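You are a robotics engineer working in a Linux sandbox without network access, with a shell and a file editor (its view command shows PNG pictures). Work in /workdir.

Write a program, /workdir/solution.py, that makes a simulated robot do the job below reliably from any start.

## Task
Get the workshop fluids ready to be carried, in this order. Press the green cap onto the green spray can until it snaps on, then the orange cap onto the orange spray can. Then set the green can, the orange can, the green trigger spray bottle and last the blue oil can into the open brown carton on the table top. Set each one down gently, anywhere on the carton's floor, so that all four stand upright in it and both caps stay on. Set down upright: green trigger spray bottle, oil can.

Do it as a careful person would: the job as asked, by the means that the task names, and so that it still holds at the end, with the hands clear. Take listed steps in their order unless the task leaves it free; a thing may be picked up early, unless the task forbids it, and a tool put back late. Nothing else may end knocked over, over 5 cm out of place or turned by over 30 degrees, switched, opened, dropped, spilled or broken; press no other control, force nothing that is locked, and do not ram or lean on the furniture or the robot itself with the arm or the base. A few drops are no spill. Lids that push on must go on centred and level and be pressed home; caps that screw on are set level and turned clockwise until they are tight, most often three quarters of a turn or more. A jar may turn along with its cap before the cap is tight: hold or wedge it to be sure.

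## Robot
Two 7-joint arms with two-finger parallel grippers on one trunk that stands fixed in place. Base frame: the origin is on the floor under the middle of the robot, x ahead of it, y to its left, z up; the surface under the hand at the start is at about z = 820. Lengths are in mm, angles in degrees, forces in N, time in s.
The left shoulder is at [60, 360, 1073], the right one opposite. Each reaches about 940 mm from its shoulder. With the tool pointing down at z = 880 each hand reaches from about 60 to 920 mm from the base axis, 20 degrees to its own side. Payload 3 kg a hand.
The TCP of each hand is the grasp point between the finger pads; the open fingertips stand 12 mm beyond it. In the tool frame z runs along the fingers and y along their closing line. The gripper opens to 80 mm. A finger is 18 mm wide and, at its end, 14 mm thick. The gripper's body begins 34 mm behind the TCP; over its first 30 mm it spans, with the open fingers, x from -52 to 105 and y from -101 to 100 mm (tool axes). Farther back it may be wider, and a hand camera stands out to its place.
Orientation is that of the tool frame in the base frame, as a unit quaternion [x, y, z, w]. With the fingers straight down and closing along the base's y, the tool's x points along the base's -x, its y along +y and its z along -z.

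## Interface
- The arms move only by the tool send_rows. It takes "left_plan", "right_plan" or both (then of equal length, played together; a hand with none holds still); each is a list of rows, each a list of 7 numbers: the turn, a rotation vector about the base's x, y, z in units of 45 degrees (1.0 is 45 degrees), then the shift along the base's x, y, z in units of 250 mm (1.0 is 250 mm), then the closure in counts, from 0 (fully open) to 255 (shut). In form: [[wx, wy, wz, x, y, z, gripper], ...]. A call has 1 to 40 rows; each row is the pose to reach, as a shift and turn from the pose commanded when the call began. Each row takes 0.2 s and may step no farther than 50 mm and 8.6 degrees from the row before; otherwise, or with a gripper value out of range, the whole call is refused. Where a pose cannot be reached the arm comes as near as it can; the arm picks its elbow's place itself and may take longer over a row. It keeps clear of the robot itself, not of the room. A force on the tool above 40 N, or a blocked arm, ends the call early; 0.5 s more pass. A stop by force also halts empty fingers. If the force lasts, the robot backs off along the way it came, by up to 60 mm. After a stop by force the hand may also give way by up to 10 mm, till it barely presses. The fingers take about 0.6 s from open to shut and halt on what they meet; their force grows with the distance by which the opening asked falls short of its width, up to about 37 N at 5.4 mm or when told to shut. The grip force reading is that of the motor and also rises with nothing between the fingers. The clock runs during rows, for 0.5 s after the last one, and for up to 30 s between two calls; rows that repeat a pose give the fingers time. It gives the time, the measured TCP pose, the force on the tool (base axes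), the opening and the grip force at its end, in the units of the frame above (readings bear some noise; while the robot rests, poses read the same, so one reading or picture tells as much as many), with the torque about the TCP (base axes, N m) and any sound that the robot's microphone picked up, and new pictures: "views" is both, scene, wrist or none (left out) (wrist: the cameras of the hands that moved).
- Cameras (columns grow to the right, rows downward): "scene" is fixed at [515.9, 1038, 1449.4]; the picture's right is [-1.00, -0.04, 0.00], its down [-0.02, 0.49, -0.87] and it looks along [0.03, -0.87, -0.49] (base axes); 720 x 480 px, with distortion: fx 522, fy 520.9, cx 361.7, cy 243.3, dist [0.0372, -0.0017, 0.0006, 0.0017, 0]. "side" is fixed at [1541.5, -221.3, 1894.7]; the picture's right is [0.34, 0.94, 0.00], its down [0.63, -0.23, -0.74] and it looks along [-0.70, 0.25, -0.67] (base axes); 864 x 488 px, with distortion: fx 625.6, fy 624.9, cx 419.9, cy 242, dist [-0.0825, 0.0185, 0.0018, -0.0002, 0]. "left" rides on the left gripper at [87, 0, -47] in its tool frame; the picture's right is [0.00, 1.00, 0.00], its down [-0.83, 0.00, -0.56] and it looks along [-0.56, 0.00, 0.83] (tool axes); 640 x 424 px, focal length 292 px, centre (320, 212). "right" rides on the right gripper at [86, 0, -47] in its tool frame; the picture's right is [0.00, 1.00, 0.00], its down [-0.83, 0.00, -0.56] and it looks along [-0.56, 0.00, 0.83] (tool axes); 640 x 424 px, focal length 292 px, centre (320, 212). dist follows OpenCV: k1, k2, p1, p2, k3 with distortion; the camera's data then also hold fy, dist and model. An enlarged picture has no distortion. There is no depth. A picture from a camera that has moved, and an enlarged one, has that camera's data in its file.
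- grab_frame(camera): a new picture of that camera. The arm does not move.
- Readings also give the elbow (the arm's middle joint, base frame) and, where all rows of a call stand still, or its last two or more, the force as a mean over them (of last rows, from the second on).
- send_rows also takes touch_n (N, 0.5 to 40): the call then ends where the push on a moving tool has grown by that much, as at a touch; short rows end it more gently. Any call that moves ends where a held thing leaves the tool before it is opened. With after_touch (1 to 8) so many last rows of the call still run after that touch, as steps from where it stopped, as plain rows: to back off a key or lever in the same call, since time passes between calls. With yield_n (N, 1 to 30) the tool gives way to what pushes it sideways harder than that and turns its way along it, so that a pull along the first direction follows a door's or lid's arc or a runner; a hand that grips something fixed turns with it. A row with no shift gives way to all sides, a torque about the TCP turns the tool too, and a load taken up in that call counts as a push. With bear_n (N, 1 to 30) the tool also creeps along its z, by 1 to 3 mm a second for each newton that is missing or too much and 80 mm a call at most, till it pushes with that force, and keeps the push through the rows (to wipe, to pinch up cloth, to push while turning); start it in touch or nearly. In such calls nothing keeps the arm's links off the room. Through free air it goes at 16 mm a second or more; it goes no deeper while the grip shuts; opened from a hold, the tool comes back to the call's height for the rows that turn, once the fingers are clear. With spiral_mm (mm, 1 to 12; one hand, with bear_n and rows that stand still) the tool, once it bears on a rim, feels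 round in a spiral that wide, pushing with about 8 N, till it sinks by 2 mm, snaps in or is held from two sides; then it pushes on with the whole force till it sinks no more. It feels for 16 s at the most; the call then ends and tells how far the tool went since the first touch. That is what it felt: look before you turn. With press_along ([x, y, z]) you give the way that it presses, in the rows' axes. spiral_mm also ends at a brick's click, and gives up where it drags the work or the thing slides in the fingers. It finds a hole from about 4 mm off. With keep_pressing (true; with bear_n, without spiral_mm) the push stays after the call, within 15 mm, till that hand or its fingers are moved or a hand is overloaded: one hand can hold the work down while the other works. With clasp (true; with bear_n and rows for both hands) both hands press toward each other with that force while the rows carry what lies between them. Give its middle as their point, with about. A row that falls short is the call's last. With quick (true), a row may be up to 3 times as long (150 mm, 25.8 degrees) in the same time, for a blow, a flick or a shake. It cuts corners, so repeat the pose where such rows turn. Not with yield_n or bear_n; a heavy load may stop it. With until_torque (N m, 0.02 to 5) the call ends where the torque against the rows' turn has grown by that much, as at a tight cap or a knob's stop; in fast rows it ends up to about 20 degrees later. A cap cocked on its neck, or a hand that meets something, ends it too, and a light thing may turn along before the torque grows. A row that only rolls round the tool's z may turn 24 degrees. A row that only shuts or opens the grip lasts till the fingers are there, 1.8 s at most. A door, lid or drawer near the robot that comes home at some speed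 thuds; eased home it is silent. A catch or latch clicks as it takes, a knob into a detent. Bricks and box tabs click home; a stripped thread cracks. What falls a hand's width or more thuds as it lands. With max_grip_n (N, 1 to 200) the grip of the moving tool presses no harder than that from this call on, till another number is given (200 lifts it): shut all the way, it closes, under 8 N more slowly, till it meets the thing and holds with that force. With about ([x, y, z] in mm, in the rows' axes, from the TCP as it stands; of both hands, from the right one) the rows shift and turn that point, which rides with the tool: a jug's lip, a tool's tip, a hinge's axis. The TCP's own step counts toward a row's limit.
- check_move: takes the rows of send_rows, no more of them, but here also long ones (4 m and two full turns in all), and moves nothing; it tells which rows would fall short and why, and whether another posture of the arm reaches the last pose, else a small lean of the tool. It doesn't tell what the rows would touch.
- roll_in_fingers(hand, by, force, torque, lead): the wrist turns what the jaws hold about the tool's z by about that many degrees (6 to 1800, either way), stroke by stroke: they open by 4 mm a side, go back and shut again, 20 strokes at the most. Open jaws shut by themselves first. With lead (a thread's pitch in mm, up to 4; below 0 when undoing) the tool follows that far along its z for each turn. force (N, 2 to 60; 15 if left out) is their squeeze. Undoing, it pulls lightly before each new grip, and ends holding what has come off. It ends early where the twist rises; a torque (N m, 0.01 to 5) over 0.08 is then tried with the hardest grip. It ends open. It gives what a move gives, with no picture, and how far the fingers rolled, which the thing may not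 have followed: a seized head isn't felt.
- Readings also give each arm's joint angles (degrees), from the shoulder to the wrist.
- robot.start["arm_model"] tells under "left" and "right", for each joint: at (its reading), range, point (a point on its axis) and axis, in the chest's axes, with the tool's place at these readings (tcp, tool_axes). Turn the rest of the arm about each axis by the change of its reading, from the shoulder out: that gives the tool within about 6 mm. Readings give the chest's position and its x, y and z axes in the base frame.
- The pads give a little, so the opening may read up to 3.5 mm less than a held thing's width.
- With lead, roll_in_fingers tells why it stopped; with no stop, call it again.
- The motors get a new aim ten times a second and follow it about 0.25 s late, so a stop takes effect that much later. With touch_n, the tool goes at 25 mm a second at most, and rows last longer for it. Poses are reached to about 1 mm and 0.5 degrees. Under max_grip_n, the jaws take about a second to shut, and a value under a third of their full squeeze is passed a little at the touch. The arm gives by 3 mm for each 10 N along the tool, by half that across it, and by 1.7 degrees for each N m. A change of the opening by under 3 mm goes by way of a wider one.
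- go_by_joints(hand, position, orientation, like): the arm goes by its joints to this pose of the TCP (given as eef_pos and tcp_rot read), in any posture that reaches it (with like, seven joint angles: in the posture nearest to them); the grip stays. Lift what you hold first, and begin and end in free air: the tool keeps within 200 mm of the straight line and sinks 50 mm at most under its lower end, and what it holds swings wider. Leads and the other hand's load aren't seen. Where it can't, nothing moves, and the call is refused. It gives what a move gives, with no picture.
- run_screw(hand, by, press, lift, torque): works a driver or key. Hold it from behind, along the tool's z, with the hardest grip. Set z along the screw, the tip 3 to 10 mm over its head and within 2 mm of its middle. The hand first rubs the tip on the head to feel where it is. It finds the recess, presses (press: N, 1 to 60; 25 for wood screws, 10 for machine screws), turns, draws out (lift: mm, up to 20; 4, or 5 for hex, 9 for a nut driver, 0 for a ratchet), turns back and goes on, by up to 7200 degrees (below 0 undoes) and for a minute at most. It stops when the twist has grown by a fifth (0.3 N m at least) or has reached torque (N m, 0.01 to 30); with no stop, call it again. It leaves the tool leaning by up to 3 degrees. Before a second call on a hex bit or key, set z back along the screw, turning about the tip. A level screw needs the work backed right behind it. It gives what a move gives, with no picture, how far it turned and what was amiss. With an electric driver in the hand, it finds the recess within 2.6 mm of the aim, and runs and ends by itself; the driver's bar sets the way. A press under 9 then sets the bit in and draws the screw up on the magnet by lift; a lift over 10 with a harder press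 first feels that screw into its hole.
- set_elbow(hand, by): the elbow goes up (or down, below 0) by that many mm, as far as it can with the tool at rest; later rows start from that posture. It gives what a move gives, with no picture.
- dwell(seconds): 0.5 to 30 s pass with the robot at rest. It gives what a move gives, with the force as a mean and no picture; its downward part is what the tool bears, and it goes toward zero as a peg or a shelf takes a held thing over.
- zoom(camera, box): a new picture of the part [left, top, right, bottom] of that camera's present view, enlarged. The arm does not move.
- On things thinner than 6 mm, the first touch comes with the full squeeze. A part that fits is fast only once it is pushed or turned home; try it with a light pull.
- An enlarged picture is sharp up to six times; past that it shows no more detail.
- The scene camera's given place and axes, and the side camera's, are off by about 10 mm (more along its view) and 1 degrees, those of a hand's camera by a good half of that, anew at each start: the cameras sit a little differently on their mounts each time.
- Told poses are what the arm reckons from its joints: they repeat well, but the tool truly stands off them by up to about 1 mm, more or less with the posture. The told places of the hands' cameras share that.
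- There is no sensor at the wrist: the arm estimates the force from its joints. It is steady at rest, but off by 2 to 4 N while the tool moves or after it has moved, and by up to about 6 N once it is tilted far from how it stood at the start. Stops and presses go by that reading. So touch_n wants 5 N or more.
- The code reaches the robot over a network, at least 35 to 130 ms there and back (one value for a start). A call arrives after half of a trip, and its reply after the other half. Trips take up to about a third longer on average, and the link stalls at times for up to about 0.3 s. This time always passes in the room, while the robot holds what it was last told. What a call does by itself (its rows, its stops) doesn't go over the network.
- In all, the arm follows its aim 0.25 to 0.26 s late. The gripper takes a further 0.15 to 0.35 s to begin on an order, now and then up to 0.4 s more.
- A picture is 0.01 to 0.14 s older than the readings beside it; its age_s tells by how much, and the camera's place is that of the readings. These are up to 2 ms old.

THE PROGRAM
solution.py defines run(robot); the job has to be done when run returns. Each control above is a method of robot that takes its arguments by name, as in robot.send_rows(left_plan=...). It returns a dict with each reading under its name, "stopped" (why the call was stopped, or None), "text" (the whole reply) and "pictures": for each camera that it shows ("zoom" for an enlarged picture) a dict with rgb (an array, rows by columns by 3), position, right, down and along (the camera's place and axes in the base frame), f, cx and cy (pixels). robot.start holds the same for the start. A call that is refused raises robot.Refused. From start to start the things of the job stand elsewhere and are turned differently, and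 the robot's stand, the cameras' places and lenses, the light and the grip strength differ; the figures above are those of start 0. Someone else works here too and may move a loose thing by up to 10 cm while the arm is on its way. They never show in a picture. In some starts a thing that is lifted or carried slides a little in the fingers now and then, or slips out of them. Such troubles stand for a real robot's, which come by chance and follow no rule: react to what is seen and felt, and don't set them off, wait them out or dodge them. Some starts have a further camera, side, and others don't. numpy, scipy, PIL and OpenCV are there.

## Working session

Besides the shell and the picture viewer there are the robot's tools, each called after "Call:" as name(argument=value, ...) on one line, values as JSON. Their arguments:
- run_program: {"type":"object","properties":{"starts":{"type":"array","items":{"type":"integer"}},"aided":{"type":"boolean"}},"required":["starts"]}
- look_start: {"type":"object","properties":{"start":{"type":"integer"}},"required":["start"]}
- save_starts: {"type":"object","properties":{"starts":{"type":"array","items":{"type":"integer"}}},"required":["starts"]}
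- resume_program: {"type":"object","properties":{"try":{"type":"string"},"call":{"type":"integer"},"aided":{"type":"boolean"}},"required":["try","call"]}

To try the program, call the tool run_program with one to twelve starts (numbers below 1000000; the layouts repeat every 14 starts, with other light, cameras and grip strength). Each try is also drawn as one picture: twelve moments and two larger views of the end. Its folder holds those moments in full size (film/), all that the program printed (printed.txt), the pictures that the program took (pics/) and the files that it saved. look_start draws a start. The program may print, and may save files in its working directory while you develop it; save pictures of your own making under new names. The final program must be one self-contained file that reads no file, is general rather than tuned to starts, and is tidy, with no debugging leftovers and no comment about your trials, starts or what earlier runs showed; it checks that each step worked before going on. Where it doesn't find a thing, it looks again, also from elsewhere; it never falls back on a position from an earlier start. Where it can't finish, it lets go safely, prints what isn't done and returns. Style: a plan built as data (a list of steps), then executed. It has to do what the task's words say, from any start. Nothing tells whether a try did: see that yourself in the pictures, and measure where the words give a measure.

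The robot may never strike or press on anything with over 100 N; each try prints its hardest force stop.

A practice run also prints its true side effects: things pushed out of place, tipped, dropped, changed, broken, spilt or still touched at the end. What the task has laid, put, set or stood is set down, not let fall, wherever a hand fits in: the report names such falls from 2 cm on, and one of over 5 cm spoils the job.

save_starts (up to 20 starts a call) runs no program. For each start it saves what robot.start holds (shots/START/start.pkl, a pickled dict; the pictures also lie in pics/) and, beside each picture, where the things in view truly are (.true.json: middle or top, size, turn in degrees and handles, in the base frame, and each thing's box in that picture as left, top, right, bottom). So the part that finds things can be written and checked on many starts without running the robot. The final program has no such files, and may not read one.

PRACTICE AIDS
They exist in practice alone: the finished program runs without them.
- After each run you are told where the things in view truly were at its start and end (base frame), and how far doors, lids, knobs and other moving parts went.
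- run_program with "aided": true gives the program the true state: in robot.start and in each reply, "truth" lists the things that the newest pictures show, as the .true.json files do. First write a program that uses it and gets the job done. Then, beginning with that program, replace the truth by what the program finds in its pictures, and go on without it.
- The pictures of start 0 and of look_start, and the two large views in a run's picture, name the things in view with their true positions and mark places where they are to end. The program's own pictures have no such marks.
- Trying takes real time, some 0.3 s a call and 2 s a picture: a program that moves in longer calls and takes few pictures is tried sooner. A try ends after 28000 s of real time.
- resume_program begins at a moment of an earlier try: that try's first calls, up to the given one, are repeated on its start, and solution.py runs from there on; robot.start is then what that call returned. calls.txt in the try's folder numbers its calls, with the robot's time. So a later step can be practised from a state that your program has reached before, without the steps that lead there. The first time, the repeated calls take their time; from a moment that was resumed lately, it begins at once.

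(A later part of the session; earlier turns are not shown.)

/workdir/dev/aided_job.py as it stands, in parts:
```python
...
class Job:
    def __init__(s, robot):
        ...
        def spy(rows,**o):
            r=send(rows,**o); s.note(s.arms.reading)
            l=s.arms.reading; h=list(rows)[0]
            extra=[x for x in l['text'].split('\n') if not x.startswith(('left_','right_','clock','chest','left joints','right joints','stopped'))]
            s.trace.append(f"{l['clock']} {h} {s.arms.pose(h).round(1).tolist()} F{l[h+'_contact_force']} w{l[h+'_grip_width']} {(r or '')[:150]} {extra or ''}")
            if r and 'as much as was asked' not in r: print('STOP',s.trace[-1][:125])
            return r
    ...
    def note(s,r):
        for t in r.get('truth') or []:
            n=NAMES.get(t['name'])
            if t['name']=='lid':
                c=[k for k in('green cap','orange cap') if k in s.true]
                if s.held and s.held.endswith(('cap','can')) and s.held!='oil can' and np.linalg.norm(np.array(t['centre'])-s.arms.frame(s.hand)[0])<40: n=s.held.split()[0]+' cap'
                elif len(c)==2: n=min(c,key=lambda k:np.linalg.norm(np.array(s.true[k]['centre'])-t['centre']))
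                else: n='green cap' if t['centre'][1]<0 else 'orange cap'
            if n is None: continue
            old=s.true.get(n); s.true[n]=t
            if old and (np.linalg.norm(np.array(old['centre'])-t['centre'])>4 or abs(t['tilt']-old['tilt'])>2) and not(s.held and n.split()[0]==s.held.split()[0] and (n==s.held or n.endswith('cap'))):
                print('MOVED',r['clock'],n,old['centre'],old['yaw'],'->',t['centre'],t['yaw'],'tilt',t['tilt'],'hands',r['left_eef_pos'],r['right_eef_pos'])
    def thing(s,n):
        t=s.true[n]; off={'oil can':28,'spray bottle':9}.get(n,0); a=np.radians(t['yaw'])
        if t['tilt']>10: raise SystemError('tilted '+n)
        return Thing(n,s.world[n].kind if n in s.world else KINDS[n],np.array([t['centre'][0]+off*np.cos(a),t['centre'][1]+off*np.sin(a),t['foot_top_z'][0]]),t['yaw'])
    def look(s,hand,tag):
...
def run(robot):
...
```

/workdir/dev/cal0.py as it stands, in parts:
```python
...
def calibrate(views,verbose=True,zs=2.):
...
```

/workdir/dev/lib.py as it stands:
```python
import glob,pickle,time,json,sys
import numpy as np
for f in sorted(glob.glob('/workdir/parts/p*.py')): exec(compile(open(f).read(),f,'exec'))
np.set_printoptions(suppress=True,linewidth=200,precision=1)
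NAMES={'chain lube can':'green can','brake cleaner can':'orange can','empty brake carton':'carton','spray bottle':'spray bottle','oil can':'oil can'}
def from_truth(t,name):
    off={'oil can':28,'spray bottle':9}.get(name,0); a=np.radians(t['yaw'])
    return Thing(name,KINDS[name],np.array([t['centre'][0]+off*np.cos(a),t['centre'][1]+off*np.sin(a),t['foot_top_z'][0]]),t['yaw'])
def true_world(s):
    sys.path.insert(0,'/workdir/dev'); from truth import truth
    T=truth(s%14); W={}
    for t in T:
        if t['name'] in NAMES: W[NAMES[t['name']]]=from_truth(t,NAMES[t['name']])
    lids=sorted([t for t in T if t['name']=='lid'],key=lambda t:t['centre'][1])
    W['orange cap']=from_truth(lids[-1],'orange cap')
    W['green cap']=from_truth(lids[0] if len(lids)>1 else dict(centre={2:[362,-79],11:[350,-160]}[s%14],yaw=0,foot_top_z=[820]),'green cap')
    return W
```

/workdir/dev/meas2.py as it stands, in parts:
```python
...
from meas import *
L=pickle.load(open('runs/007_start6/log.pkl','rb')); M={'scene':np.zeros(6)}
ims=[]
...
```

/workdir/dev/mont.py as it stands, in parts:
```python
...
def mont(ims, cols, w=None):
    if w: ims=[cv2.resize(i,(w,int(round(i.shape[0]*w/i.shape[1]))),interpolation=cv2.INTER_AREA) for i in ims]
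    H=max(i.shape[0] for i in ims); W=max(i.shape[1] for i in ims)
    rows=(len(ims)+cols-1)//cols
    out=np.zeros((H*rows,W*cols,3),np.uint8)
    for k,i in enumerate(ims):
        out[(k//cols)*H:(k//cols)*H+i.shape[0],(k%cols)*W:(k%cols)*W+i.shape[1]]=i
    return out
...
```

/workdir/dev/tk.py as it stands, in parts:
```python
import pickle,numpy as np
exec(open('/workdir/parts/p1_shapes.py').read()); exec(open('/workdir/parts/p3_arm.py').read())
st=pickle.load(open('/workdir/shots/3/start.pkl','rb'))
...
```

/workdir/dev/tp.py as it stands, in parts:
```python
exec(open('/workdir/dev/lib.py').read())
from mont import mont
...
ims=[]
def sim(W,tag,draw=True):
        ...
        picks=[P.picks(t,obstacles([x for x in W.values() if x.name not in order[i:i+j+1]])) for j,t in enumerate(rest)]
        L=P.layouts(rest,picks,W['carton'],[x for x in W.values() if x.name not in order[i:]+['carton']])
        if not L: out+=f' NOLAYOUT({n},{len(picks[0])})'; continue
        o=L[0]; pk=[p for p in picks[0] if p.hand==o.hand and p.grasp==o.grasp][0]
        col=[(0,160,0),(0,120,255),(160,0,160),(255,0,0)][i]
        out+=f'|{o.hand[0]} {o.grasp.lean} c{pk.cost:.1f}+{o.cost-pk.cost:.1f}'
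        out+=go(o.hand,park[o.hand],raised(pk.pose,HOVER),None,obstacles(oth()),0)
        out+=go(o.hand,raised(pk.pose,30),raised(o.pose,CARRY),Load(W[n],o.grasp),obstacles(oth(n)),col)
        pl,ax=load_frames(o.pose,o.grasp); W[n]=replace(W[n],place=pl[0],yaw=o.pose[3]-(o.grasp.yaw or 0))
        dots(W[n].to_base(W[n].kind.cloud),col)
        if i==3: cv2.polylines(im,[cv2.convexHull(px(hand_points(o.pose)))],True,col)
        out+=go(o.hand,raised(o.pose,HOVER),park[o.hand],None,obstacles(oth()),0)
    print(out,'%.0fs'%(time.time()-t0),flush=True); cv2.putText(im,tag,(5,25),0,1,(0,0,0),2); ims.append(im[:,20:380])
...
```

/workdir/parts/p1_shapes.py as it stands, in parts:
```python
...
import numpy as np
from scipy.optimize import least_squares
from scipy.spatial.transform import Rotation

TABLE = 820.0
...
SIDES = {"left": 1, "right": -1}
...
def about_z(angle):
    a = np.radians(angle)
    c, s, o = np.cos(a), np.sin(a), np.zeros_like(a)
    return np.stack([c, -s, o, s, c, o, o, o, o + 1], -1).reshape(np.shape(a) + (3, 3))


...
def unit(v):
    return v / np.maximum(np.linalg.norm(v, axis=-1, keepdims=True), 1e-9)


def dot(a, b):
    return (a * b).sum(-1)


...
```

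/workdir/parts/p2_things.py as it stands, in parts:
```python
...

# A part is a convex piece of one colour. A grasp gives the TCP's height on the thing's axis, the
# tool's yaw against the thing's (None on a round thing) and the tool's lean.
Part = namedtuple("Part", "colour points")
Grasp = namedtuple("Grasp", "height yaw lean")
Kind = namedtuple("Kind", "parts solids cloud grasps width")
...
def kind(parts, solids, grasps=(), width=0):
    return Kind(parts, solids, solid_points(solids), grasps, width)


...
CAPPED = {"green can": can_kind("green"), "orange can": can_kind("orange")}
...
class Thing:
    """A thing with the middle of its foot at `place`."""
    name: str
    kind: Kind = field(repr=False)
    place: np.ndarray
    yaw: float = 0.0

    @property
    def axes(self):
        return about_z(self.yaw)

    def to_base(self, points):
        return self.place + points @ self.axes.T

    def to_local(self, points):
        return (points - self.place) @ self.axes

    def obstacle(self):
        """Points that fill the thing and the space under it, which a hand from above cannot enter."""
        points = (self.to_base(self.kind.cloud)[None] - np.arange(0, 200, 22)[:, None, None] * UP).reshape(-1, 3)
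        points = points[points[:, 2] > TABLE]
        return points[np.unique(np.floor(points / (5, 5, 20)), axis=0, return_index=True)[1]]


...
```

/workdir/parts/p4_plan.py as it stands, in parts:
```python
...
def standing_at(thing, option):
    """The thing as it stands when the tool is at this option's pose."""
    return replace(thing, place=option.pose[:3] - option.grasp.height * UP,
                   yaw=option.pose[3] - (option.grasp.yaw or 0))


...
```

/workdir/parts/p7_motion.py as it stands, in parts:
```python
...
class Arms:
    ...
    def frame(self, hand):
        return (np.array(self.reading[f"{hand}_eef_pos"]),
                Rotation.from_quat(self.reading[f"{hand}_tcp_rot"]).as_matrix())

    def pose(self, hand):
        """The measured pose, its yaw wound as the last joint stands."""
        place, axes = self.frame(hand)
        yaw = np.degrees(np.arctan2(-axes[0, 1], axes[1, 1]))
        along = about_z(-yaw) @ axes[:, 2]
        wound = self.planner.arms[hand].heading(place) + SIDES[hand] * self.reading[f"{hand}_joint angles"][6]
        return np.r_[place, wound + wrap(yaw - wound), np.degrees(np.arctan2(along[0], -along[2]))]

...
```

Call:
run_program(starts=[0,1,3,5], aided=true)

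```text
start 0: the program ran to its end; ended at 87 s after 54 calls; force stops 0; side effects: none; picture: runs/010_start0/film.png
truly, at the start (base frame, mm): chain lube can middle [792.0, -263.0, 901.0], turned 49.0 degrees; brake cleaner can middle [670.0, 584.0, 901.0], turned -109.0 degrees; empty brake carton middle [790.0, 94.0, 865.0], turned -90.0 degrees; spray bottle middle [550.0, 215.0, 932.0], turned -99.0 degrees; oil can middle [516.0, 69.0, 913.0], turned -179.0 degrees; spray bottle trigger middle [555.0, 246.0, 1000.0], turned to -0.0 degrees (shut 0.0, open 20.0); lid middle [610.0, -156.0, 843.0], turned -90.0 degrees; lid middle [600.0, 344.0, 843.0], turned -90.0 degrees
truly, at the end (base frame, mm): chain lube can middle [792.0, -262.0, 901.0], turned 49.0 degrees; brake cleaner can middle [671.0, 583.0, 901.0], turned -107.0 degrees; empty brake carton middle [790.0, 94.0, 865.0], turned -90.0 degrees; spray bottle middle [550.0, 215.0, 932.0], turned -99.0 degrees; oil can middle [516.0, 69.0, 913.0], turned -179.0 degrees; lid middle [671.0, 583.0, 973.0], turned -45.0 degrees; folded tyre middle [848.0, 648.0, 857.0], turned -91.0 degrees; red rebound knob middle [887.0, 460.0, 839.0], turned to 0.0 degrees (shut 0.0, open 180.0); spray bottle trigger middle [555.0, 246.0, 1000.0], turned to -0.0 degrees (shut 0.0, open 20.0); thru axle middle [910.0, 383.0, 864.0], turned -41.0 degrees; folded tyre middle [854.0, 877.0, 857.0], turned -92.0 degrees; large brake rotor middle [1024.0, 649.0, 826.0], turned -30.0 degrees
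truly, parts that move: spray bottle trigger turns from 0 (shut) to 20 (open) degrees: -0 at the start, -0 to -0 on the way, -0 at the end; sliding jaw slides from 0 (shut) to 125 (open) mm: 0 at the start, 0 to 0 on the way, 0 at the end; red rebound knob turns from 0 (shut) to 180 (open) degrees: 0 at the start, 0 to 0 on the way, 0 at the end
green [0, 2.0, 0] above z 41.6 snap False F [-0.8, 1.5, -1.5] rel [  0.   2. 113.] 0 0 can moved [0. 0.]
green [0, 2.0, 0] touch z 1.6 snap False F [-2.8, -0.3, -0.4] rel [ 0.  0. 73.] 0 0 can moved [0. 1.]
green [0, 2.0, 0] press z 0.3 snap True F [-3.1, -0.7, 1.5] rel [ 0.  0. 72.] 0 0 can moved [0. 1.]
green [0, 2.0, 0] open z -0.7 snap False F [-1.7, -0.9, -1.4] rel [ 0.  0. 72.] 0 0 can moved [0. 1.]
orange [2.0, 0, 0] above z 42.6 snap False F [0.1, -1.6, -0.9] rel [  2.  -1. 115.] 0 0 can moved [0. 0.]
orange [2.0, 0, 0] touch z 1.1 snap False F [-1.0, -0.5, 0.3] rel [ 0.  0. 73.] 0 0 can moved [ 1. -1.]
orange [2.0, 0, 0] press z -0.5 snap True F [-0.5, -1.7, 2.9] rel [ 0.  0. 72.] 0 0 can moved [ 1. -1.]
orange [2.0, 0, 0] open z -1.4 snap False F [-0.1, -2.5, -1.2] rel [ 0.  0. 72.] 0 0 can moved [ 1. -1.]

start 1: the program ran to its end; ended at 83 s after 53 calls; force stops 0; side effects: none; picture: runs/010_start1/film.png
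truly, at the start (base frame, mm): chain lube can middle [625.0, -455.0, 901.0], turned -115.0 degrees; brake cleaner can middle [444.0, 406.0, 901.0], turned 177.0 degrees; empty brake carton middle [640.0, -60.0, 865.0], turned -90.0 degrees; spray bottle middle [418.0, 60.0, 932.0], turned 158.0 degrees; oil can middle [417.0, -93.0, 913.0], turned -22.0 degrees; spray bottle trigger middle [446.0, 48.0, 1000.0], turned to -0.0 degrees (shut 0.0, open 20.0); thru axle middle [760.0, 233.0, 864.0], turned -41.0 degrees; red rebound knob middle [737.0, 310.0, 839.0], turned to 0.0 degrees (shut 0.0, open 180.0); lid middle [450.0, 190.0, 843.0], turned -90.0 degrees; lid middle [460.0, -310.0, 843.0], turned -90.0 degrees
truly, at the end (base frame, mm): chain lube can middle [625.0, -453.0, 901.0], turned -115.0 degrees; brake cleaner can middle [445.0, 406.0, 901.0], turned 177.0 degrees; empty brake carton middle [640.0, -60.0, 865.0], turned -90.0 degrees; spray bottle middle [418.0, 60.0, 932.0], turned 158.0 degrees; oil can middle [417.0, -93.0, 913.0], turned -22.0 degrees; lid middle [445.0, 406.0, 973.0], turned -15.0 degrees; lid middle [625.0, -453.0, 973.0], turned -105.0 degrees; folded tyre middle [698.0, 498.0, 857.0], turned -91.0 degrees; spray bottle trigger middle [446.0, 48.0, 1000.0], turned to -0.0 degrees (shut 0.0, open 20.0); red rebound knob middle [737.0, 310.0, 839.0], turned to 0.0 degrees (shut 0.0, open 180.0); thru axle middle [760.0, 233.0, 864.0], turned -41.0 degrees
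truly, parts that move: spray bottle trigger turns from 0 (shut) to 20 (open) degrees: -0 at the start, -0 to -0 on the way, -0 at the end; red rebound knob turns from 0 (shut) to 180 (open) degrees: 0 at the start, 0 to 0 on the way, 0 at the end; sliding jaw slides from 0 (shut) to 125 (open) mm: 0 at the start, 0 to 0 on the way, 0 at the end
green [0, 3.0, 0] above z 41.9 snap False F [-1.5, 0.4, -0.4] rel [  0.   3. 113.] 0 0 can moved [0. 0.]
green [0, 3.0, 0] touch z 1.4 snap False F [-1.8, 1.4, 1.0] rel [-1.  1. 73.] 0 0 can moved [1. 1.]
green [0, 3.0, 0] press z 0.2 snap True F [-2.7, -0.5, -1.4] rel [ 0.  0. 72.] 0 0 can moved [1. 2.]
green [0, 3.0, 0] open z -0.3 snap False F [-2.0, 0.3, -2.8] rel [ 0.  0. 72.] 0 0 can moved [0. 2.]
orange [3.0, 0, 0] above z 41.2 snap False F [-0.2, -0.4, -0.7] rel [  3.   0. 113.] 1 0 can moved [0. 0.]
orange [3.0, 0, 0] touch z 1.9 snap False F [-0.1, -2.0, 3.0] rel [ 1.  0. 73.] 0 1 can moved [1. 0.]
orange [3.0, 0, 0] press z 0.7 snap True F [-0.2, -0.2, 1.1] rel [ 2.  0. 72.] 1 1 can moved [2. 0.]
orange [3.0, 0, 0] open z 0.8 snap False F [0.3, -0.5, 0.8] rel [ 0.  0. 72.] 0 0 can moved [1. 0.]

start 3: the program ran to its end; ended at 89 s after 53 calls; force stops 0; side effects: none; picture: runs/010_start3/film.png
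truly, at the start (base frame, mm): chain lube can middle [813.0, -285.0, 901.0], turned -106.0 degrees; brake cleaner can middle [696.0, 334.0, 901.0], turned -170.0 degrees; empty brake carton middle [766.0, 0.0, 865.0], turned -90.0 degrees; spray bottle middle [572.0, 78.0, 932.0], turned -127.0 degrees; oil can middle [536.0, -90.0, 913.0], turned -90.0 degrees; spray bottle trigger middle [591.0, 102.0, 1000.0], turned to -0.0 degrees (shut 0.0, open 20.0); lid middle [586.0, -250.0, 843.0], turned -90.0 degrees; lid middle [576.0, 250.0, 843.0], turned -90.0 degrees
truly, at the end (base frame, mm): chain lube can middle [812.0, -280.0, 901.0], turned -105.0 degrees; brake cleaner can middle [697.0, 334.0, 901.0], turned -170.0 degrees; empty brake carton middle [766.0, 0.0, 865.0], turned -90.0 degrees; spray bottle middle [572.0, 78.0, 932.0], turned -127.0 degrees; oil can middle [536.0, -90.0, 913.0], turned -90.0 degrees; lid middle [697.0, 334.0, 973.0], turned 15.0 degrees; spray bottle trigger middle [591.0, 102.0, 1000.0], turned to -0.0 degrees (shut 0.0, open 20.0); thru axle middle [960.0, 383.0, 864.0], turned -41.0 degrees; red rebound knob middle [937.0, 460.0, 839.0], turned to 0.0 degrees (shut 0.0, open 180.0); folded tyre middle [898.0, 648.0, 857.0], turned -91.0 degrees
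truly, parts that move: spray bottle trigger turns from 0 (shut) to 20 (open) degrees: -0 at the start, -0 to -0 on the way, -0 at the end; sliding jaw slides from 0 (shut) to 125 (open) mm: 0 at the start, 0 to 0 on the way, 0 at the end; red rebound knob turns from 0 (shut) to 180 (open) degrees: 0 at the start, 0 to 0 on the way, 0 at the end
green [0, 4.5, 0] above z 41.9 snap False F [0.1, -0.7, 2.7] rel [  0.   5. 114.] 0 0 can moved [0. 0.]
green [0, 4.5, 0] touch z 2.3 snap False F [1.6, -2.4, 1.5] rel [ 0.  2. 74.] 0 0 can moved [0. 1.]
green [0, 4.5, 0] press z 0.0 snap True F [1.9, -1.8, 0.9] rel [ 0.  0. 72.] 0 0 can moved [0. 4.]
green [0, 4.5, 0] open z 0.3 snap False F [0.4, -1.9, 1.8] rel [ 0.  0. 72.] 0 0 can moved [-1.  5.]
orange [4.5, 0, 0] above z 41.9 snap False F [1.7, -0.5, 1.2] rel [  4.  -1. 114.] 0 0 can moved [0. 0.]
orange [4.5, 0, 0] touch z 1.9 snap False F [1.5, -1.8, 0.1] rel [ 3.  0. 74.] 0 0 can moved [0. 0.]
orange [4.5, 0, 0] press z 0.5 snap True F [0.6, -1.2, 0.2] rel [ 2.  0. 73.] 1 1 can moved [3. 0.]
orange [4.5, 0, 0] open z 0.6 snap False F [1.5, -1.0, -1.1] rel [ 0.  0. 72.] 0 0 can moved [1. 0.]

start 5: the program ran to its end; ended at 81 s after 51 calls; force stops 0; side effects: none; picture: runs/010_start5/film.png
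truly, at the start (base frame, mm): chain lube can middle [743.0, -397.0, 901.0], turned -109.0 degrees; brake cleaner can middle [667.0, 369.0, 901.0], turned 95.0 degrees; empty brake carton middle [809.0, 0.0, 865.0], turned -90.0 degrees; spray bottle middle [461.0, 231.0, 932.0], turned -133.0 degrees; oil can middle [598.0, 34.0, 913.0], turned 55.0 degrees; spray bottle trigger middle [482.0, 253.0, 1000.0], turned to -0.0 degrees (shut 0.0, open 20.0); lid middle [629.0, -250.0, 843.0], turned -90.0 degrees; lid middle [619.0, 250.0, 843.0], turned -90.0 degrees; thru axle middle [860.0, 383.0, 864.0], turned -41.0 degrees
truly, at the end (base frame, mm): chain lube can middle [741.0, -391.0, 901.0], turned -108.0 degrees; brake cleaner can middle [667.0, 369.0, 901.0], turned 95.0 degrees; empty brake carton middle [809.0, 0.0, 865.0], turned -90.0 degrees; spray bottle middle [461.0, 231.0, 932.0], turned -133.0 degrees; oil can middle [598.0, 34.0, 913.0], turned 55.0 degrees; lid middle [673.0, 369.0, 974.0], turned -31.0 degrees; spray bottle trigger middle [482.0, 253.0, 1000.0], turned to -0.0 degrees (shut 0.0, open 20.0); thru axle middle [860.0, 383.0, 864.0], turned -41.0 degrees; red rebound knob middle [837.0, 460.0, 839.0], turned to 0.0 degrees (shut 0.0, open 180.0); folded tyre middle [798.0, 648.0, 857.0], turned -91.0 degrees; lid middle [741.0, -391.0, 973.0], turned -104.0 degrees; suspension fork middle [1044.0, 387.0, 855.0], turned -39.0 degrees
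truly, parts that move: spray bottle trigger turns from 0 (shut) to 20 (open) degrees: -0 at the start, -0 to -0 on the way, -0 at the end; red rebound knob turns from 0 (shut) to 180 (open) degrees: 0 at the start, 0 to 0 on the way, 0 at the end; sliding jaw slides from 0 (shut) to 125 (open) mm: 0 at the start, 0 to 0 on the way, 0 at the end
green [0, 6.5, 0] above z 42.2 snap False F [2.0, -0.5, 0.8] rel [ -1.   6. 115.] 0 0 can moved [0. 0.]
green [0, 6.5, 0] touch z 1.9 snap False F [1.4, -0.8, 1.6] rel [ 0.  3. 74.] 0 1 can moved [0. 2.]
green [0, 6.5, 0] press z -3.7 snap True F [0.7, -0.7, -2.8] rel [ 1.  0. 72.] 0 0 can moved [-1.  5.]
green [0, 6.5, 0] open z -1.3 snap False F [-0.5, -0.7, 0.6] rel [ 0.  0. 72.] 0 0 can moved [-2.  6.]
orange [6.5, 0, 0] above z 41.9 snap False F [1.1, -0.2, -1.5] rel [  6.  -1. 113.] 0 0 can moved [0. 0.]
orange [6.5, 0, 0] touch z 1.7 snap False F [0.8, 0.8, 0.4] rel [ 6.  0. 73.] 5 0 can moved [0. 0.]
orange [6.5, 0, 0] press z 1.3 snap False F [0.0, 0.1, 1.1] rel [ 6.  0. 73.] 5 0 can moved [0. 0.]
orange [6.5, 0, 0] open z 0.2 snap False F [1.4, -1.2, -1.1] rel [ 6.  0. 73.] 5 0 can moved [0. 0.]
```

```bash
cd /workdir; python3 - <<'EOF'
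import re
p='parts/p1_shapes.py'; s=open(p).read()
s=s.replace("from scipy.optimize import least_squares\n","from scipy.optimize import least_squares\nfrom scipy.spatial import ConvexHull\n")
open(p,'w').write(s)
p='parts/p2_things.py'; s=open(p).read()
s=s.replace('''# A part is a convex piece of one colour. A grasp gives the TCP's height on the thing's axis, the
# tool's yaw against the thing's (None on a round thing) and the tool's lean.
Part = namedtuple("Part", "colour points")
''','''class Part:
    """A convex piece of one colour."""

    def __init__(self, colour, points):
        self.colour, self.points = colour, np.asarray(points, float)
        self.faces = np.unique(ConvexHull(self.points).equations.round(4), axis=0)
        self.centre = (self.points.min(0) + self.points.max(0)) / 2
        self.radius = np.linalg.norm(self.points - self.centre, axis=1).max()

    def depths(self, eye, rays):
        """How far along each unit ray from the eye the part begins; infinite where the ray misses it."""
        depths, toward = np.full(len(rays), np.inf), self.centre - eye
        near = np.flatnonzero(dot(toward, toward) - (rays @ toward) ** 2 < self.radius ** 2)
        if len(near):
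            slopes = rays[near] @ self.faces[:, :3].T
            crossings = -(self.faces @ np.r_[eye, 1]) / np.where(slopes == 0, 1e-9, slopes)
            enter = np.where(slopes < 0, crossings, 0).max(1)
            depths[near] = np.where(enter < np.where(slopes < 0, np.inf, crossings).min(1), enter, np.inf)
        return depths


# A grasp gives the TCP's height on the thing's axis, the tool's yaw against the thing's (None on a
# round thing) and the tool's lean.
''')
s=s.replace('''    place: np.ndarray
    yaw: float = 0.0

    @property
    def axes(self):
        return about_z(self.yaw)
''','''    place: np.ndarray
    axes: np.ndarray = field(repr=False)

    @property
    def yaw(self):
        return np.degrees(np.arctan2(self.axes[1, 0] - self.axes[0, 1], self.axes[0, 0] + self.axes[1, 1]))

    @property
    def tilt(self):
        return np.degrees(np.arccos(np.clip(self.axes[2, 2], -1, 1)))
''')
open(p,'w').write(s)
p='parts/p4_plan.py'; s=open(p).read()
s=s.replace("yaw=option.pose[3] - (option.grasp.yaw or 0))","axes=about_z(option.pose[3] - (option.grasp.yaw or 0)))")
open(p,'w').write(s)
p='dev/lib.py'; s=open(p).read()
s=s.replace("t['foot_top_z'][0]]),t['yaw'])","t['foot_top_z'][0]]),about_z(t['yaw']))")
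open(p,'w').write(s)
p='dev/aided_job.py'; s=open(p).read()
s=s.replace("t['foot_top_z'][0]]),t['yaw'])","t['foot_top_z'][0]]),about_z(t['yaw']))")
open(p,'w').write(s)
p='dev/tp.py'; s=open(p).read()
s=s.replace("place=pl[0],yaw=o.pose[3]-(o.grasp.yaw or 0))","place=pl[0],axes=ax[0])")
open(p,'w').write(s)
EOF
cat > parts/p5_camera.py <<'EOF'
# ---------------------------------------------------------------- pictures

def finger_parts(opening):
    """The two fingers and their links in the tool frame, a little too large."""
    parts = []
    for side, half in itertools.product((1, -1), [opening / 2]):
        tip = [(x, side * (half + y), z) for x in (-12, 13) for y in (-3, 17) for z in (-18, 14)]
        link = [(x, side * (half + y), z) for x in (-12, 16) for y, z in ((0, -2), (19, 6), (0, -50), (70, -50))]
        parts += [Part("hand", tip), Part("hand", link)]
    return parts


class View:
    """A picture of a hand camera. `mount` is the camera's turn and shift against its told place."""

    def __init__(self, picture, hand, tool, opening, mount):
        self.hand, self.rgb = hand, picture["rgb"]
        self.size = np.array(self.rgb.shape[1::-1])
        self.focal, self.middle = picture["f"], np.array([picture["cx"], picture["cy"]])
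        axes = Rotation.from_matrix(np.transpose([picture["right"], picture["down"], picture["along"]]))
        self.told = np.array(picture["position"]), axes.as_matrix()
        self.fingers = Thing("hand", Kind(finger_parts(opening), *[None] * 4), *tool)
        self.remount(mount)

    def remount(self, mount):
        place, axes = self.told
        self.eye = place + axes @ mount[3:6]
        self.axes = axes @ Rotation.from_rotvec(mount[:3], degrees=True).as_matrix()

    def depth(self, points):
        return (points - self.eye) @ self.axes[:, 2]

    def project(self, points):
        local = (points - self.eye) @ self.axes
        return self.middle + self.focal * local[..., :2] / np.maximum(local[..., 2:], 1)

    def rays(self, pixels):
        flat = (pixels - self.middle) / self.focal
        return unit(np.concatenate([flat, np.ones_like(flat[..., :1])], -1)) @ self.axes.T

    def on_level(self, pixels, height):
        rays = self.rays(pixels)
        return self.eye + rays * (height - self.eye[2]) / rays[..., 2:]

    def shows(self, pixels, margin=2):
        return ((pixels > margin) & (pixels < self.size - 1 - margin)).all(-1)

    def first_hits(self, pixels, things):
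        """For each pixel, the number of the part that it shows (-1 for none) and that part's distance."""
        rays = self.rays(pixels)
        depths = np.array([part.depths(thing.to_local(self.eye), rays @ thing.axes)
                           for thing in things for part in thing.kind.parts])
        nearest = depths.min(0)
        return np.where(np.isfinite(nearest), depths.argmin(0), -1), nearest
EOF
cat > dev/data.py <<'EOF'
exec(open('/workdir/dev/lib.py').read())
from mont import mont
import os
RUNS=sorted(glob.glob('/workdir/runs/00[89]_start*'),key=lambda r:int(r.split('start')[-1]))
def load(run):
    return pickle.load(open(run+'/log.pkl','rb'))
def view_of(l,mount=np.zeros(6)):
    h=l['cam']; r=l['last']
    return View(l['pic'],h,(np.array(r[h+'_eef_pos']),Rotation.from_quat(r[h+'_tcp_rot']).as_matrix()),r[h+'_grip_width'],mount)
def world_of(l,first=None):
    W={}
    for n,t in (l['true'] if first is None else {**first['true'],**l['true']}).items():
        th=from_truth(t,n)
        if n in l['capped']: th.kind=CAPPED[n]
        W[n]=th
    for n in l['capped']: W.pop(n.replace('can','cap'),None)
    return W
def survey_of(L): return [l for l in L if l['tag'][0]=='S']
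def mounts(run):
    f=run.replace('/runs/','/dev/cache/')+'.pkl'; os.makedirs('/workdir/dev/cache',exist_ok=True)
    if not os.path.exists(f):
        import cal0; L=survey_of(load(run))
        pickle.dump({h:cal0.calibrate([cal0.View(l['pic']) for l in L if l['cam']==h],False,zs=0.5) for h in SIDES},open(f,'wb'))
    return pickle.load(open(f,'rb'))
def ids(v,things,step=2):
    px=np.stack(np.meshgrid(np.arange(0,640,step),np.arange(0,424,step)),-1).reshape(-1,2)*1.0
    return v.first_hits(px,things)[0].reshape(-1,len(range(0,640,step)))
def overlay(v,things):
    I=ids(v,things,1); im=v.rgb[...,::-1].copy()
    e=(I!=np.roll(I,1,0))|(I!=np.roll(I,1,1)); im[e]=(255,0,255); return im
EOF
cd dev; cat > t1.py <<'EOF'
exec(open('data.py').read())
for r in RUNS: print(r[-7:],{h:m.round(1).tolist() for h,m in mounts(r).items()})
r=RUNS[7]; L=load(r); M=mounts(r); ims=[]
for l in L:
    if l['tag'] in('S2','hover spray bottle','at oil can','close green can','after oil can'):
        v=view_of(l,M[l['cam']]); ims.append(overlay(v,list(world_of(l).values())+[v.fingers]))
cv2.imwrite('m1.png',mont(ims,3))
EOF
time python3 t1.py
```

```text
start14 {'left': [0.2, 0.1, 0.3, -0.0, 8.1, -8.2, -0.7], 'right': [-0.1, 0.0, -0.2, -3.9, 4.4, 3.5, -0.3]}
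start15 {'left': [0.3, 0.1, 0.2, -0.4, 5.8, -2.0, 1.0], 'right': [-0.4, 0.5, 0.3, 8.4, -2.1, -2.7, 1.0]}
start16 {'left': [-0.4, -0.6, -0.2, -3.2, -3.5, -3.4, -0.2], 'right': [0.0, -0.1, -0.5, -3.1, 1.5, -5.6, -0.4]}
start17 {'left': [0.4, 0.3, 0.1, 2.0, -2.0, 1.3, -0.7], 'right': [0.2, 0.1, -0.2, 2.2, 1.1, -8.1, -0.6]}
start18 {'left': [-0.1, 0.7, 0.1, -0.0, 1.3, -6.9, -0.9], 'right': [-0.3, 0.0, -1.2, -0.7, -4.2, 5.2, 0.7]}
start19 {'left': [-0.2, -0.1, -0.3, 0.2, -3.2, -10.7, -0.6], 'right': [0.4, 0.0, 0.6, -1.0, 0.6, 9.8, -0.0]}
start20 {'left': [-0.3, -0.0, 0.3, 6.2, 4.1, 9.2, -0.6], 'right': [-0.2, 0.4, 0.0, 1.3, 4.3, 5.0, 0.4]}
start21 {'left': [0.1, 0.4, 0.1, 5.3, -0.1, -2.2, 0.9], 'right': [0.2, 0.2, 0.4, 5.4, -4.0, 8.9, -0.5]}
start22 {'left': [-0.8, 0.8, -0.3, -1.5, 2.9, 3.4, -0.6], 'right': [0.4, -0.2, -0.1, -2.3, 1.6, 2.9, 1.2]}
start23 {'left': [-0.5, -0.5, -0.5, 1.1, 0.4, 3.7, -0.4], 'right': [-0.1, -0.7, -0.2, 2.2, -5.7, -5.5, 0.0]}
start24 {'left': [-0.1, -0.3, -0.1, -4.5, -3.1, -4.9, -1.6], 'right': [-0.3, 0.3, 0.2, -4.2, 4.4, 0.3, 0.1]}
start25 {'left': [-0.1, -0.1, -0.1, -7.4, 6.7, 11.9, -1.0], 'right': [0.1, -0.0, -0.3, 1.4, 4.4, -4.7, -0.1]}
start26 {'left': [-0.3, 0.8, -0.3, -1.1, -1.7, -7.1, -0.5], 'right': [0.0, -0.1, 0.3, 2.4, -2.4, 6.5, -0.9]}
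start27 {'left': [0.1, -0.4, 1.0, -0.9, 9.7, -6.4, 0.1], 'right': [0.6, -0.4, -0.3, 3.7, 7.2, -4.3, -1.4]}
real	1m6.001s
user	1m8.538s
sys	0m3.727s
```

View /workdir/dev/m1.png

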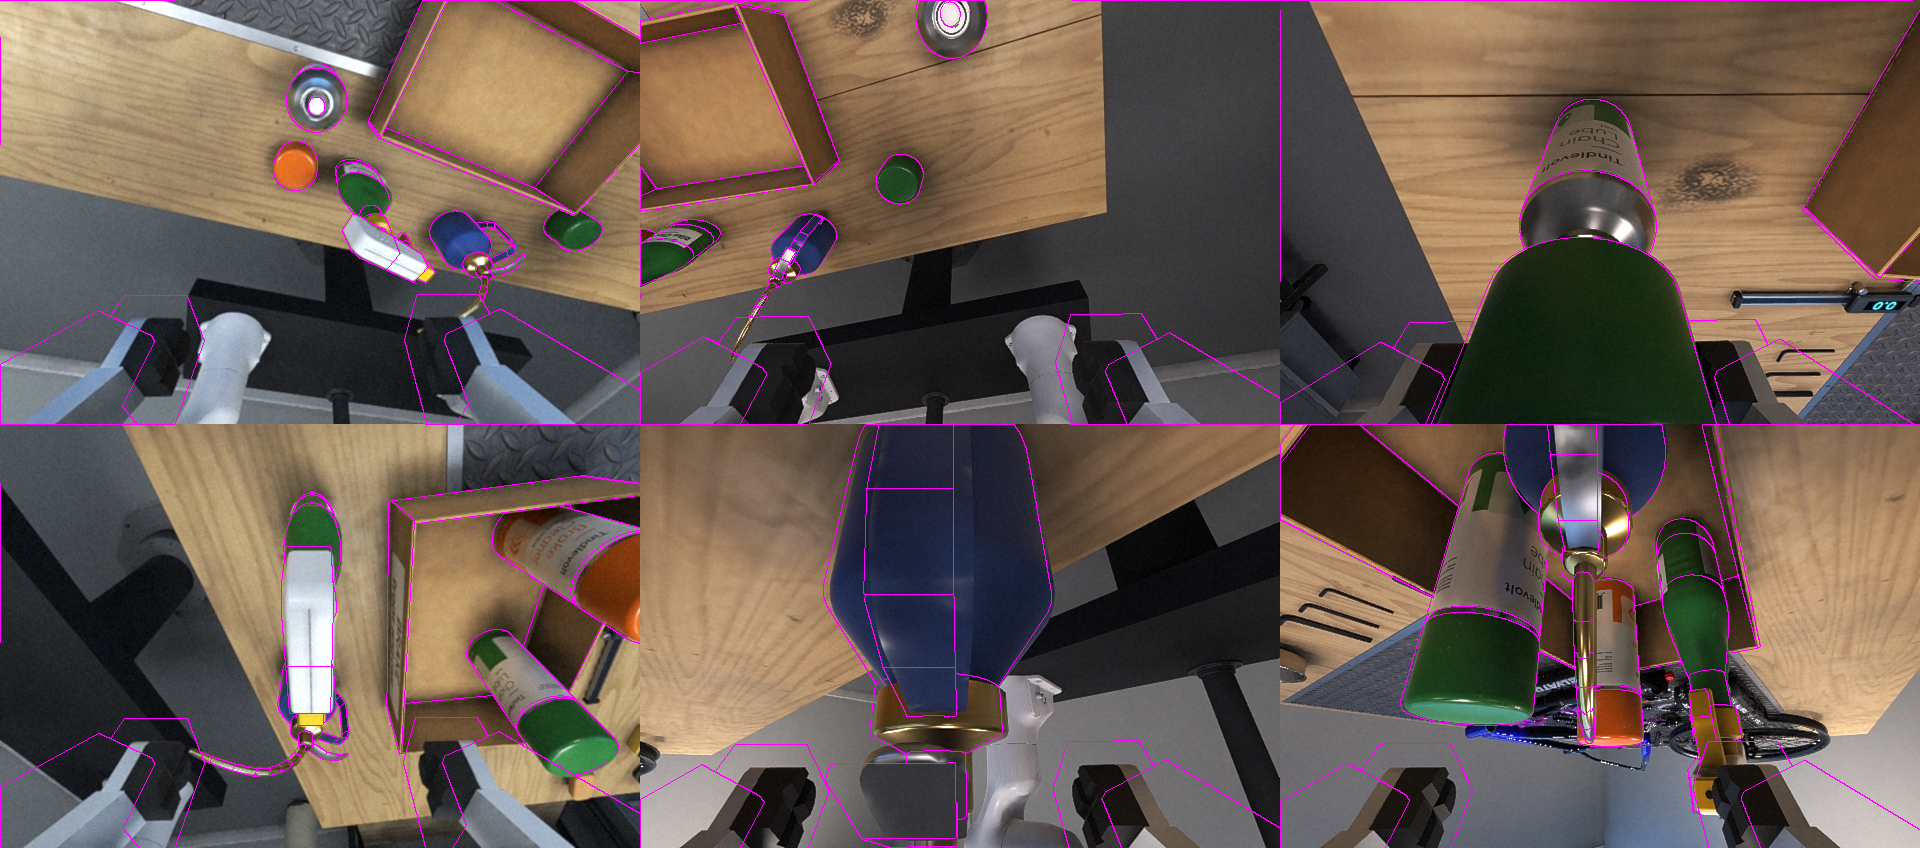

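```bash
cd /workdir; sed -i 's/for x in (-12, 13) for y in (-3, 17) for z in (-18, 14)\]/for x in (-11, 11) for y in (-3, 16) for z in (-18, 13)]/; s/for x in (-12, 16) for y, z in ((0, -2), (19, 6), (0, -50), (70, -50))/for x in (-12, 13) for y, z in ((0, -2), (18, 4), (0, -50), (48, -50))/' parts/p5_camera.py
cd dev; cat > t2.py <<'EOF'
exec(open('data.py').read())
rng=np.random.default_rng(0); D={}
for r in RUNS:
    L=load(r); M=mounts(r); last=survey_of(L)[-1]
    for h in SIDES:
        S={}
        for l in L:
            if l['cam']!=h or not l['tag'].startswith(('S','hover','over')): continue
            v=view_of(l,M[h]); T=list(world_of(l,last).values())+[v.fingers]
            I=ids(v,T,4); rgb=cv2.GaussianBlur(v.rgb.astype(np.float32),(0,0),1)[::4,::4]
            cols=[p.colour for t in T for p in t.kind.parts]+['bg']
            names=sorted(set(cols)); C=np.array([names.index(c) for c in cols])[I]
            inner=(cv2.erode(C.astype(np.uint8),np.ones((3,3)))==cv2.dilate(C.astype(np.uint8),np.ones((3,3))))
            px=np.stack(np.meshgrid(np.arange(0,640,4),np.arange(0,424,4)),-1)*1.0; P=v.on_level(px,TABLE)
            ont=(P[...,0]>350)&(P[...,0]<900)&(abs(P[...,1])<500)
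            for k,n in enumerate(names):
                m=inner&(C==k)&(ont if n=='bg' else True)
                S.setdefault(n,[]).append(rgb[m])
                if n=='bg' and l['tag'][0]=='S': S.setdefault('ref',[]).append(rgb[m])
        S={n:np.concatenate(x) for n,x in S.items()}
        ch=lambda x:np.stack([np.log((x[:,0]+6)/(x[:,1]+6)),np.log((x[:,2]+6)/(x[:,1]+6))],1)
        c=ch(S['ref']); wood=np.median(c[c[:,0]-c[:,1]>0.3],0)
        print(r[-2:],h[0],'wood',np.array2string(wood,precision=2),' '.join(n[:3]+np.array2string(np.median(ch(S[n]),0),precision=2) for n in('white','orange','green','brown') if len(S.get(n,[]))))
        for n,x in S.items():
            if len(x): x=x[rng.integers(0,len(x),min(len(x),1500))]; D.setdefault(n,[]).append(np.c_[ch(x),ch(x)-wood,x])
D={n:np.concatenate(x) for n,x in D.items()}; pickle.dump(D,open('cache/col.pkl','wb'))
ims=[]
for o in(0,2):
    im=np.full((800,900,3),255,np.uint8); x0,y0=(400,300) if o==0 else (450,400)
    for g in np.arange(-2,2.1,.5): cv2.line(im,(int(x0+g*250),0),(int(x0+g*250),800),(200,200,200) if g else 0); cv2.line(im,(0,int(y0-g*200)),(900,int(y0-g*200)),(200,200,200) if g else 0)
    P=np.concatenate([np.c_[D[n][:,o:o+2],np.tile(c,(len(D[n]),1))] for n,c in dict(bg=(0,0,0),brown=(30,70,120),green=(0,170,0),orange=(0,130,255),blue=(255,0,0),yellow=(0,230,230),white=(255,0,255),metal=(200,200,0),label=(160,160,255)).items()]); rng.shuffle(P)
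    im[np.clip(np.int32(y0-P[:,1]*200),0,799),np.clip(np.int32(x0+P[:,0]*250),0,899)]=P[:,2:]
    ims.append(im)
cv2.imwrite('m1.png',mont(ims,2))
EOF
time python3 t2.py
```

```text
14 l wood [ 0.15 -0.26] whi[-0.02  0.03] ora[ 0.63 -0.76] gre[-0.7  -0.67] bro[ 0.3 -0.4]
14 r wood [ 0.19 -0.28] whi[ 0.03 -0.  ] ora[ 0.81 -1.22] gre[-0.66 -0.57] bro[ 0.32 -0.44]
15 l wood [ 0.24 -0.39] whi[ 0.06 -0.06] ora[ 0.76 -0.84] gre[-0.62 -0.79] bro[ 0.37 -0.48]
15 r wood [ 0.24 -0.35] whi[ 0.1  -0.11] ora[ 0.85 -1.28] gre[-0.56 -0.64] bro[ 0.37 -0.51]
16 l wood [ 0.23 -0.37] whi[ 0.05 -0.05] ora[ 0.86 -1.02] gre[-0.65 -0.78] bro[ 0.38 -0.51]
16 r wood [ 0.22 -0.37] whi[ 0.03 -0.05] ora[ 0.7  -1.05] gre[-0.63 -0.68] bro[ 0.36 -0.51]
17 l wood [ 0.19 -0.33] whi[ 0.01 -0.02] ora[ 0.75 -0.97] gre[-0.74 -0.75] bro[ 0.32 -0.44]
17 r wood [ 0.18 -0.34] whi[ 0.01 -0.03] ora[ 0.75 -1.08] gre[-0.55 -0.64] bro[ 0.32 -0.51]
18 l wood [ 0.24 -0.41] whi[ 0.05 -0.09] ora[ 0.81 -1.1 ] gre[-0.56 -0.69] bro[ 0.36 -0.51]
18 r wood [ 0.2  -0.39] whi[ 0.04 -0.13] ora[ 0.77 -1.16] gre[-0.55 -0.65] bro[ 0.34 -0.56]
19 l wood [ 0.15 -0.29] whi[-0.01 -0.  ] ora[ 0.71 -0.86] gre[-0.75 -0.71] bro[ 0.3  -0.44]
19 r wood [ 0.16 -0.26] whi[-0.02  0.04] ora[ 0.61 -0.81] gre[-0.61 -0.55] bro[ 0.31 -0.42]
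20 l wood [ 0.22 -0.3 ] whi[0.03 0.  ] ora[ 0.77 -0.86] gre[-0.68 -0.7 ] bro[ 0.32 -0.38]
20 r wood [ 0.2  -0.26] whi[0.   0.03] ora[ 0.82 -1.17] gre[-0.64 -0.56] bro[ 0.32 -0.44]
21 l wood [ 0.15 -0.27] whi[-0.04  0.02] ora[ 0.68 -0.7 ] gre[-0.71 -0.64] bro[ 0.26 -0.39]
21 r wood [ 0.23 -0.3 ] whi[ 0.04 -0.  ] ora[ 0.8  -0.98] gre[-0.54 -0.6 ] bro[ 0.36 -0.46]
22 l wood [ 0.18 -0.34] whi[-0.   -0.02] ora[ 0.76 -1.  ] gre[-0.71 -0.75] bro[ 0.3  -0.46]
22 r wood [ 0.22 -0.33] whi[ 0.03 -0.06] ora[ 0.81 -1.16] gre[-0.54 -0.65] bro[ 0.34 -0.51]
23 l wood [ 0.25 -0.35] whi[ 0.05 -0.03] ora[ 0.8  -0.95] gre[-0.57 -0.75] bro[ 0.37 -0.47]
23 r wood [ 0.23 -0.34] whi[ 0.08 -0.09] ora[ 0.87 -1.28] gre[-0.53 -0.66] bro[ 0.37 -0.52]
24 l wood [ 0.23 -0.44] whi[ 0.05 -0.08] ora[ 0.79 -0.99] gre[-0.64 -0.8 ] bro[ 0.37 -0.51]
24 r wood [ 0.29 -0.42] whi[ 0.09 -0.12] ora[ 0.86 -1.21] gre[-0.46 -0.67] bro[ 0.44 -0.61]
25 l wood [ 0.19 -0.3 ] whi[ 0.01 -0.01] ora[ 0.69 -0.69] gre[-0.78 -0.75] bro[ 0.33 -0.55]
25 r wood [ 0.18 -0.31] whi[-0.01  0.  ] ora[ 0.77 -1.13] gre[-0.8  -0.75] bro[ 0.27 -0.4 ]
26 l wood [ 0.17 -0.25] whi[0.02 0.01] ora[ 0.71 -0.8 ] gre[-0.69 -0.67] bro[ 0.3  -0.39]
26 r wood [ 0.21 -0.24] whi[0.05 0.02] ora[ 0.81 -0.91] gre[-0.55 -0.53] bro[ 0.36 -0.42]
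27 l wood [ 0.26 -0.37] whi[ 0.06 -0.05] ora[ 0.82 -0.97] gre[-0.56 -0.73] bro[ 0.39 -0.5 ]
27 r wood [ 0.29 -0.38] whi[ 0.07 -0.07] ora[ 0.82 -0.98] gre[-0.54 -0.67] bro[ 0.42 -0.56]
real	0m4.530s
user	0m7.491s
sys	0m0.263s
```

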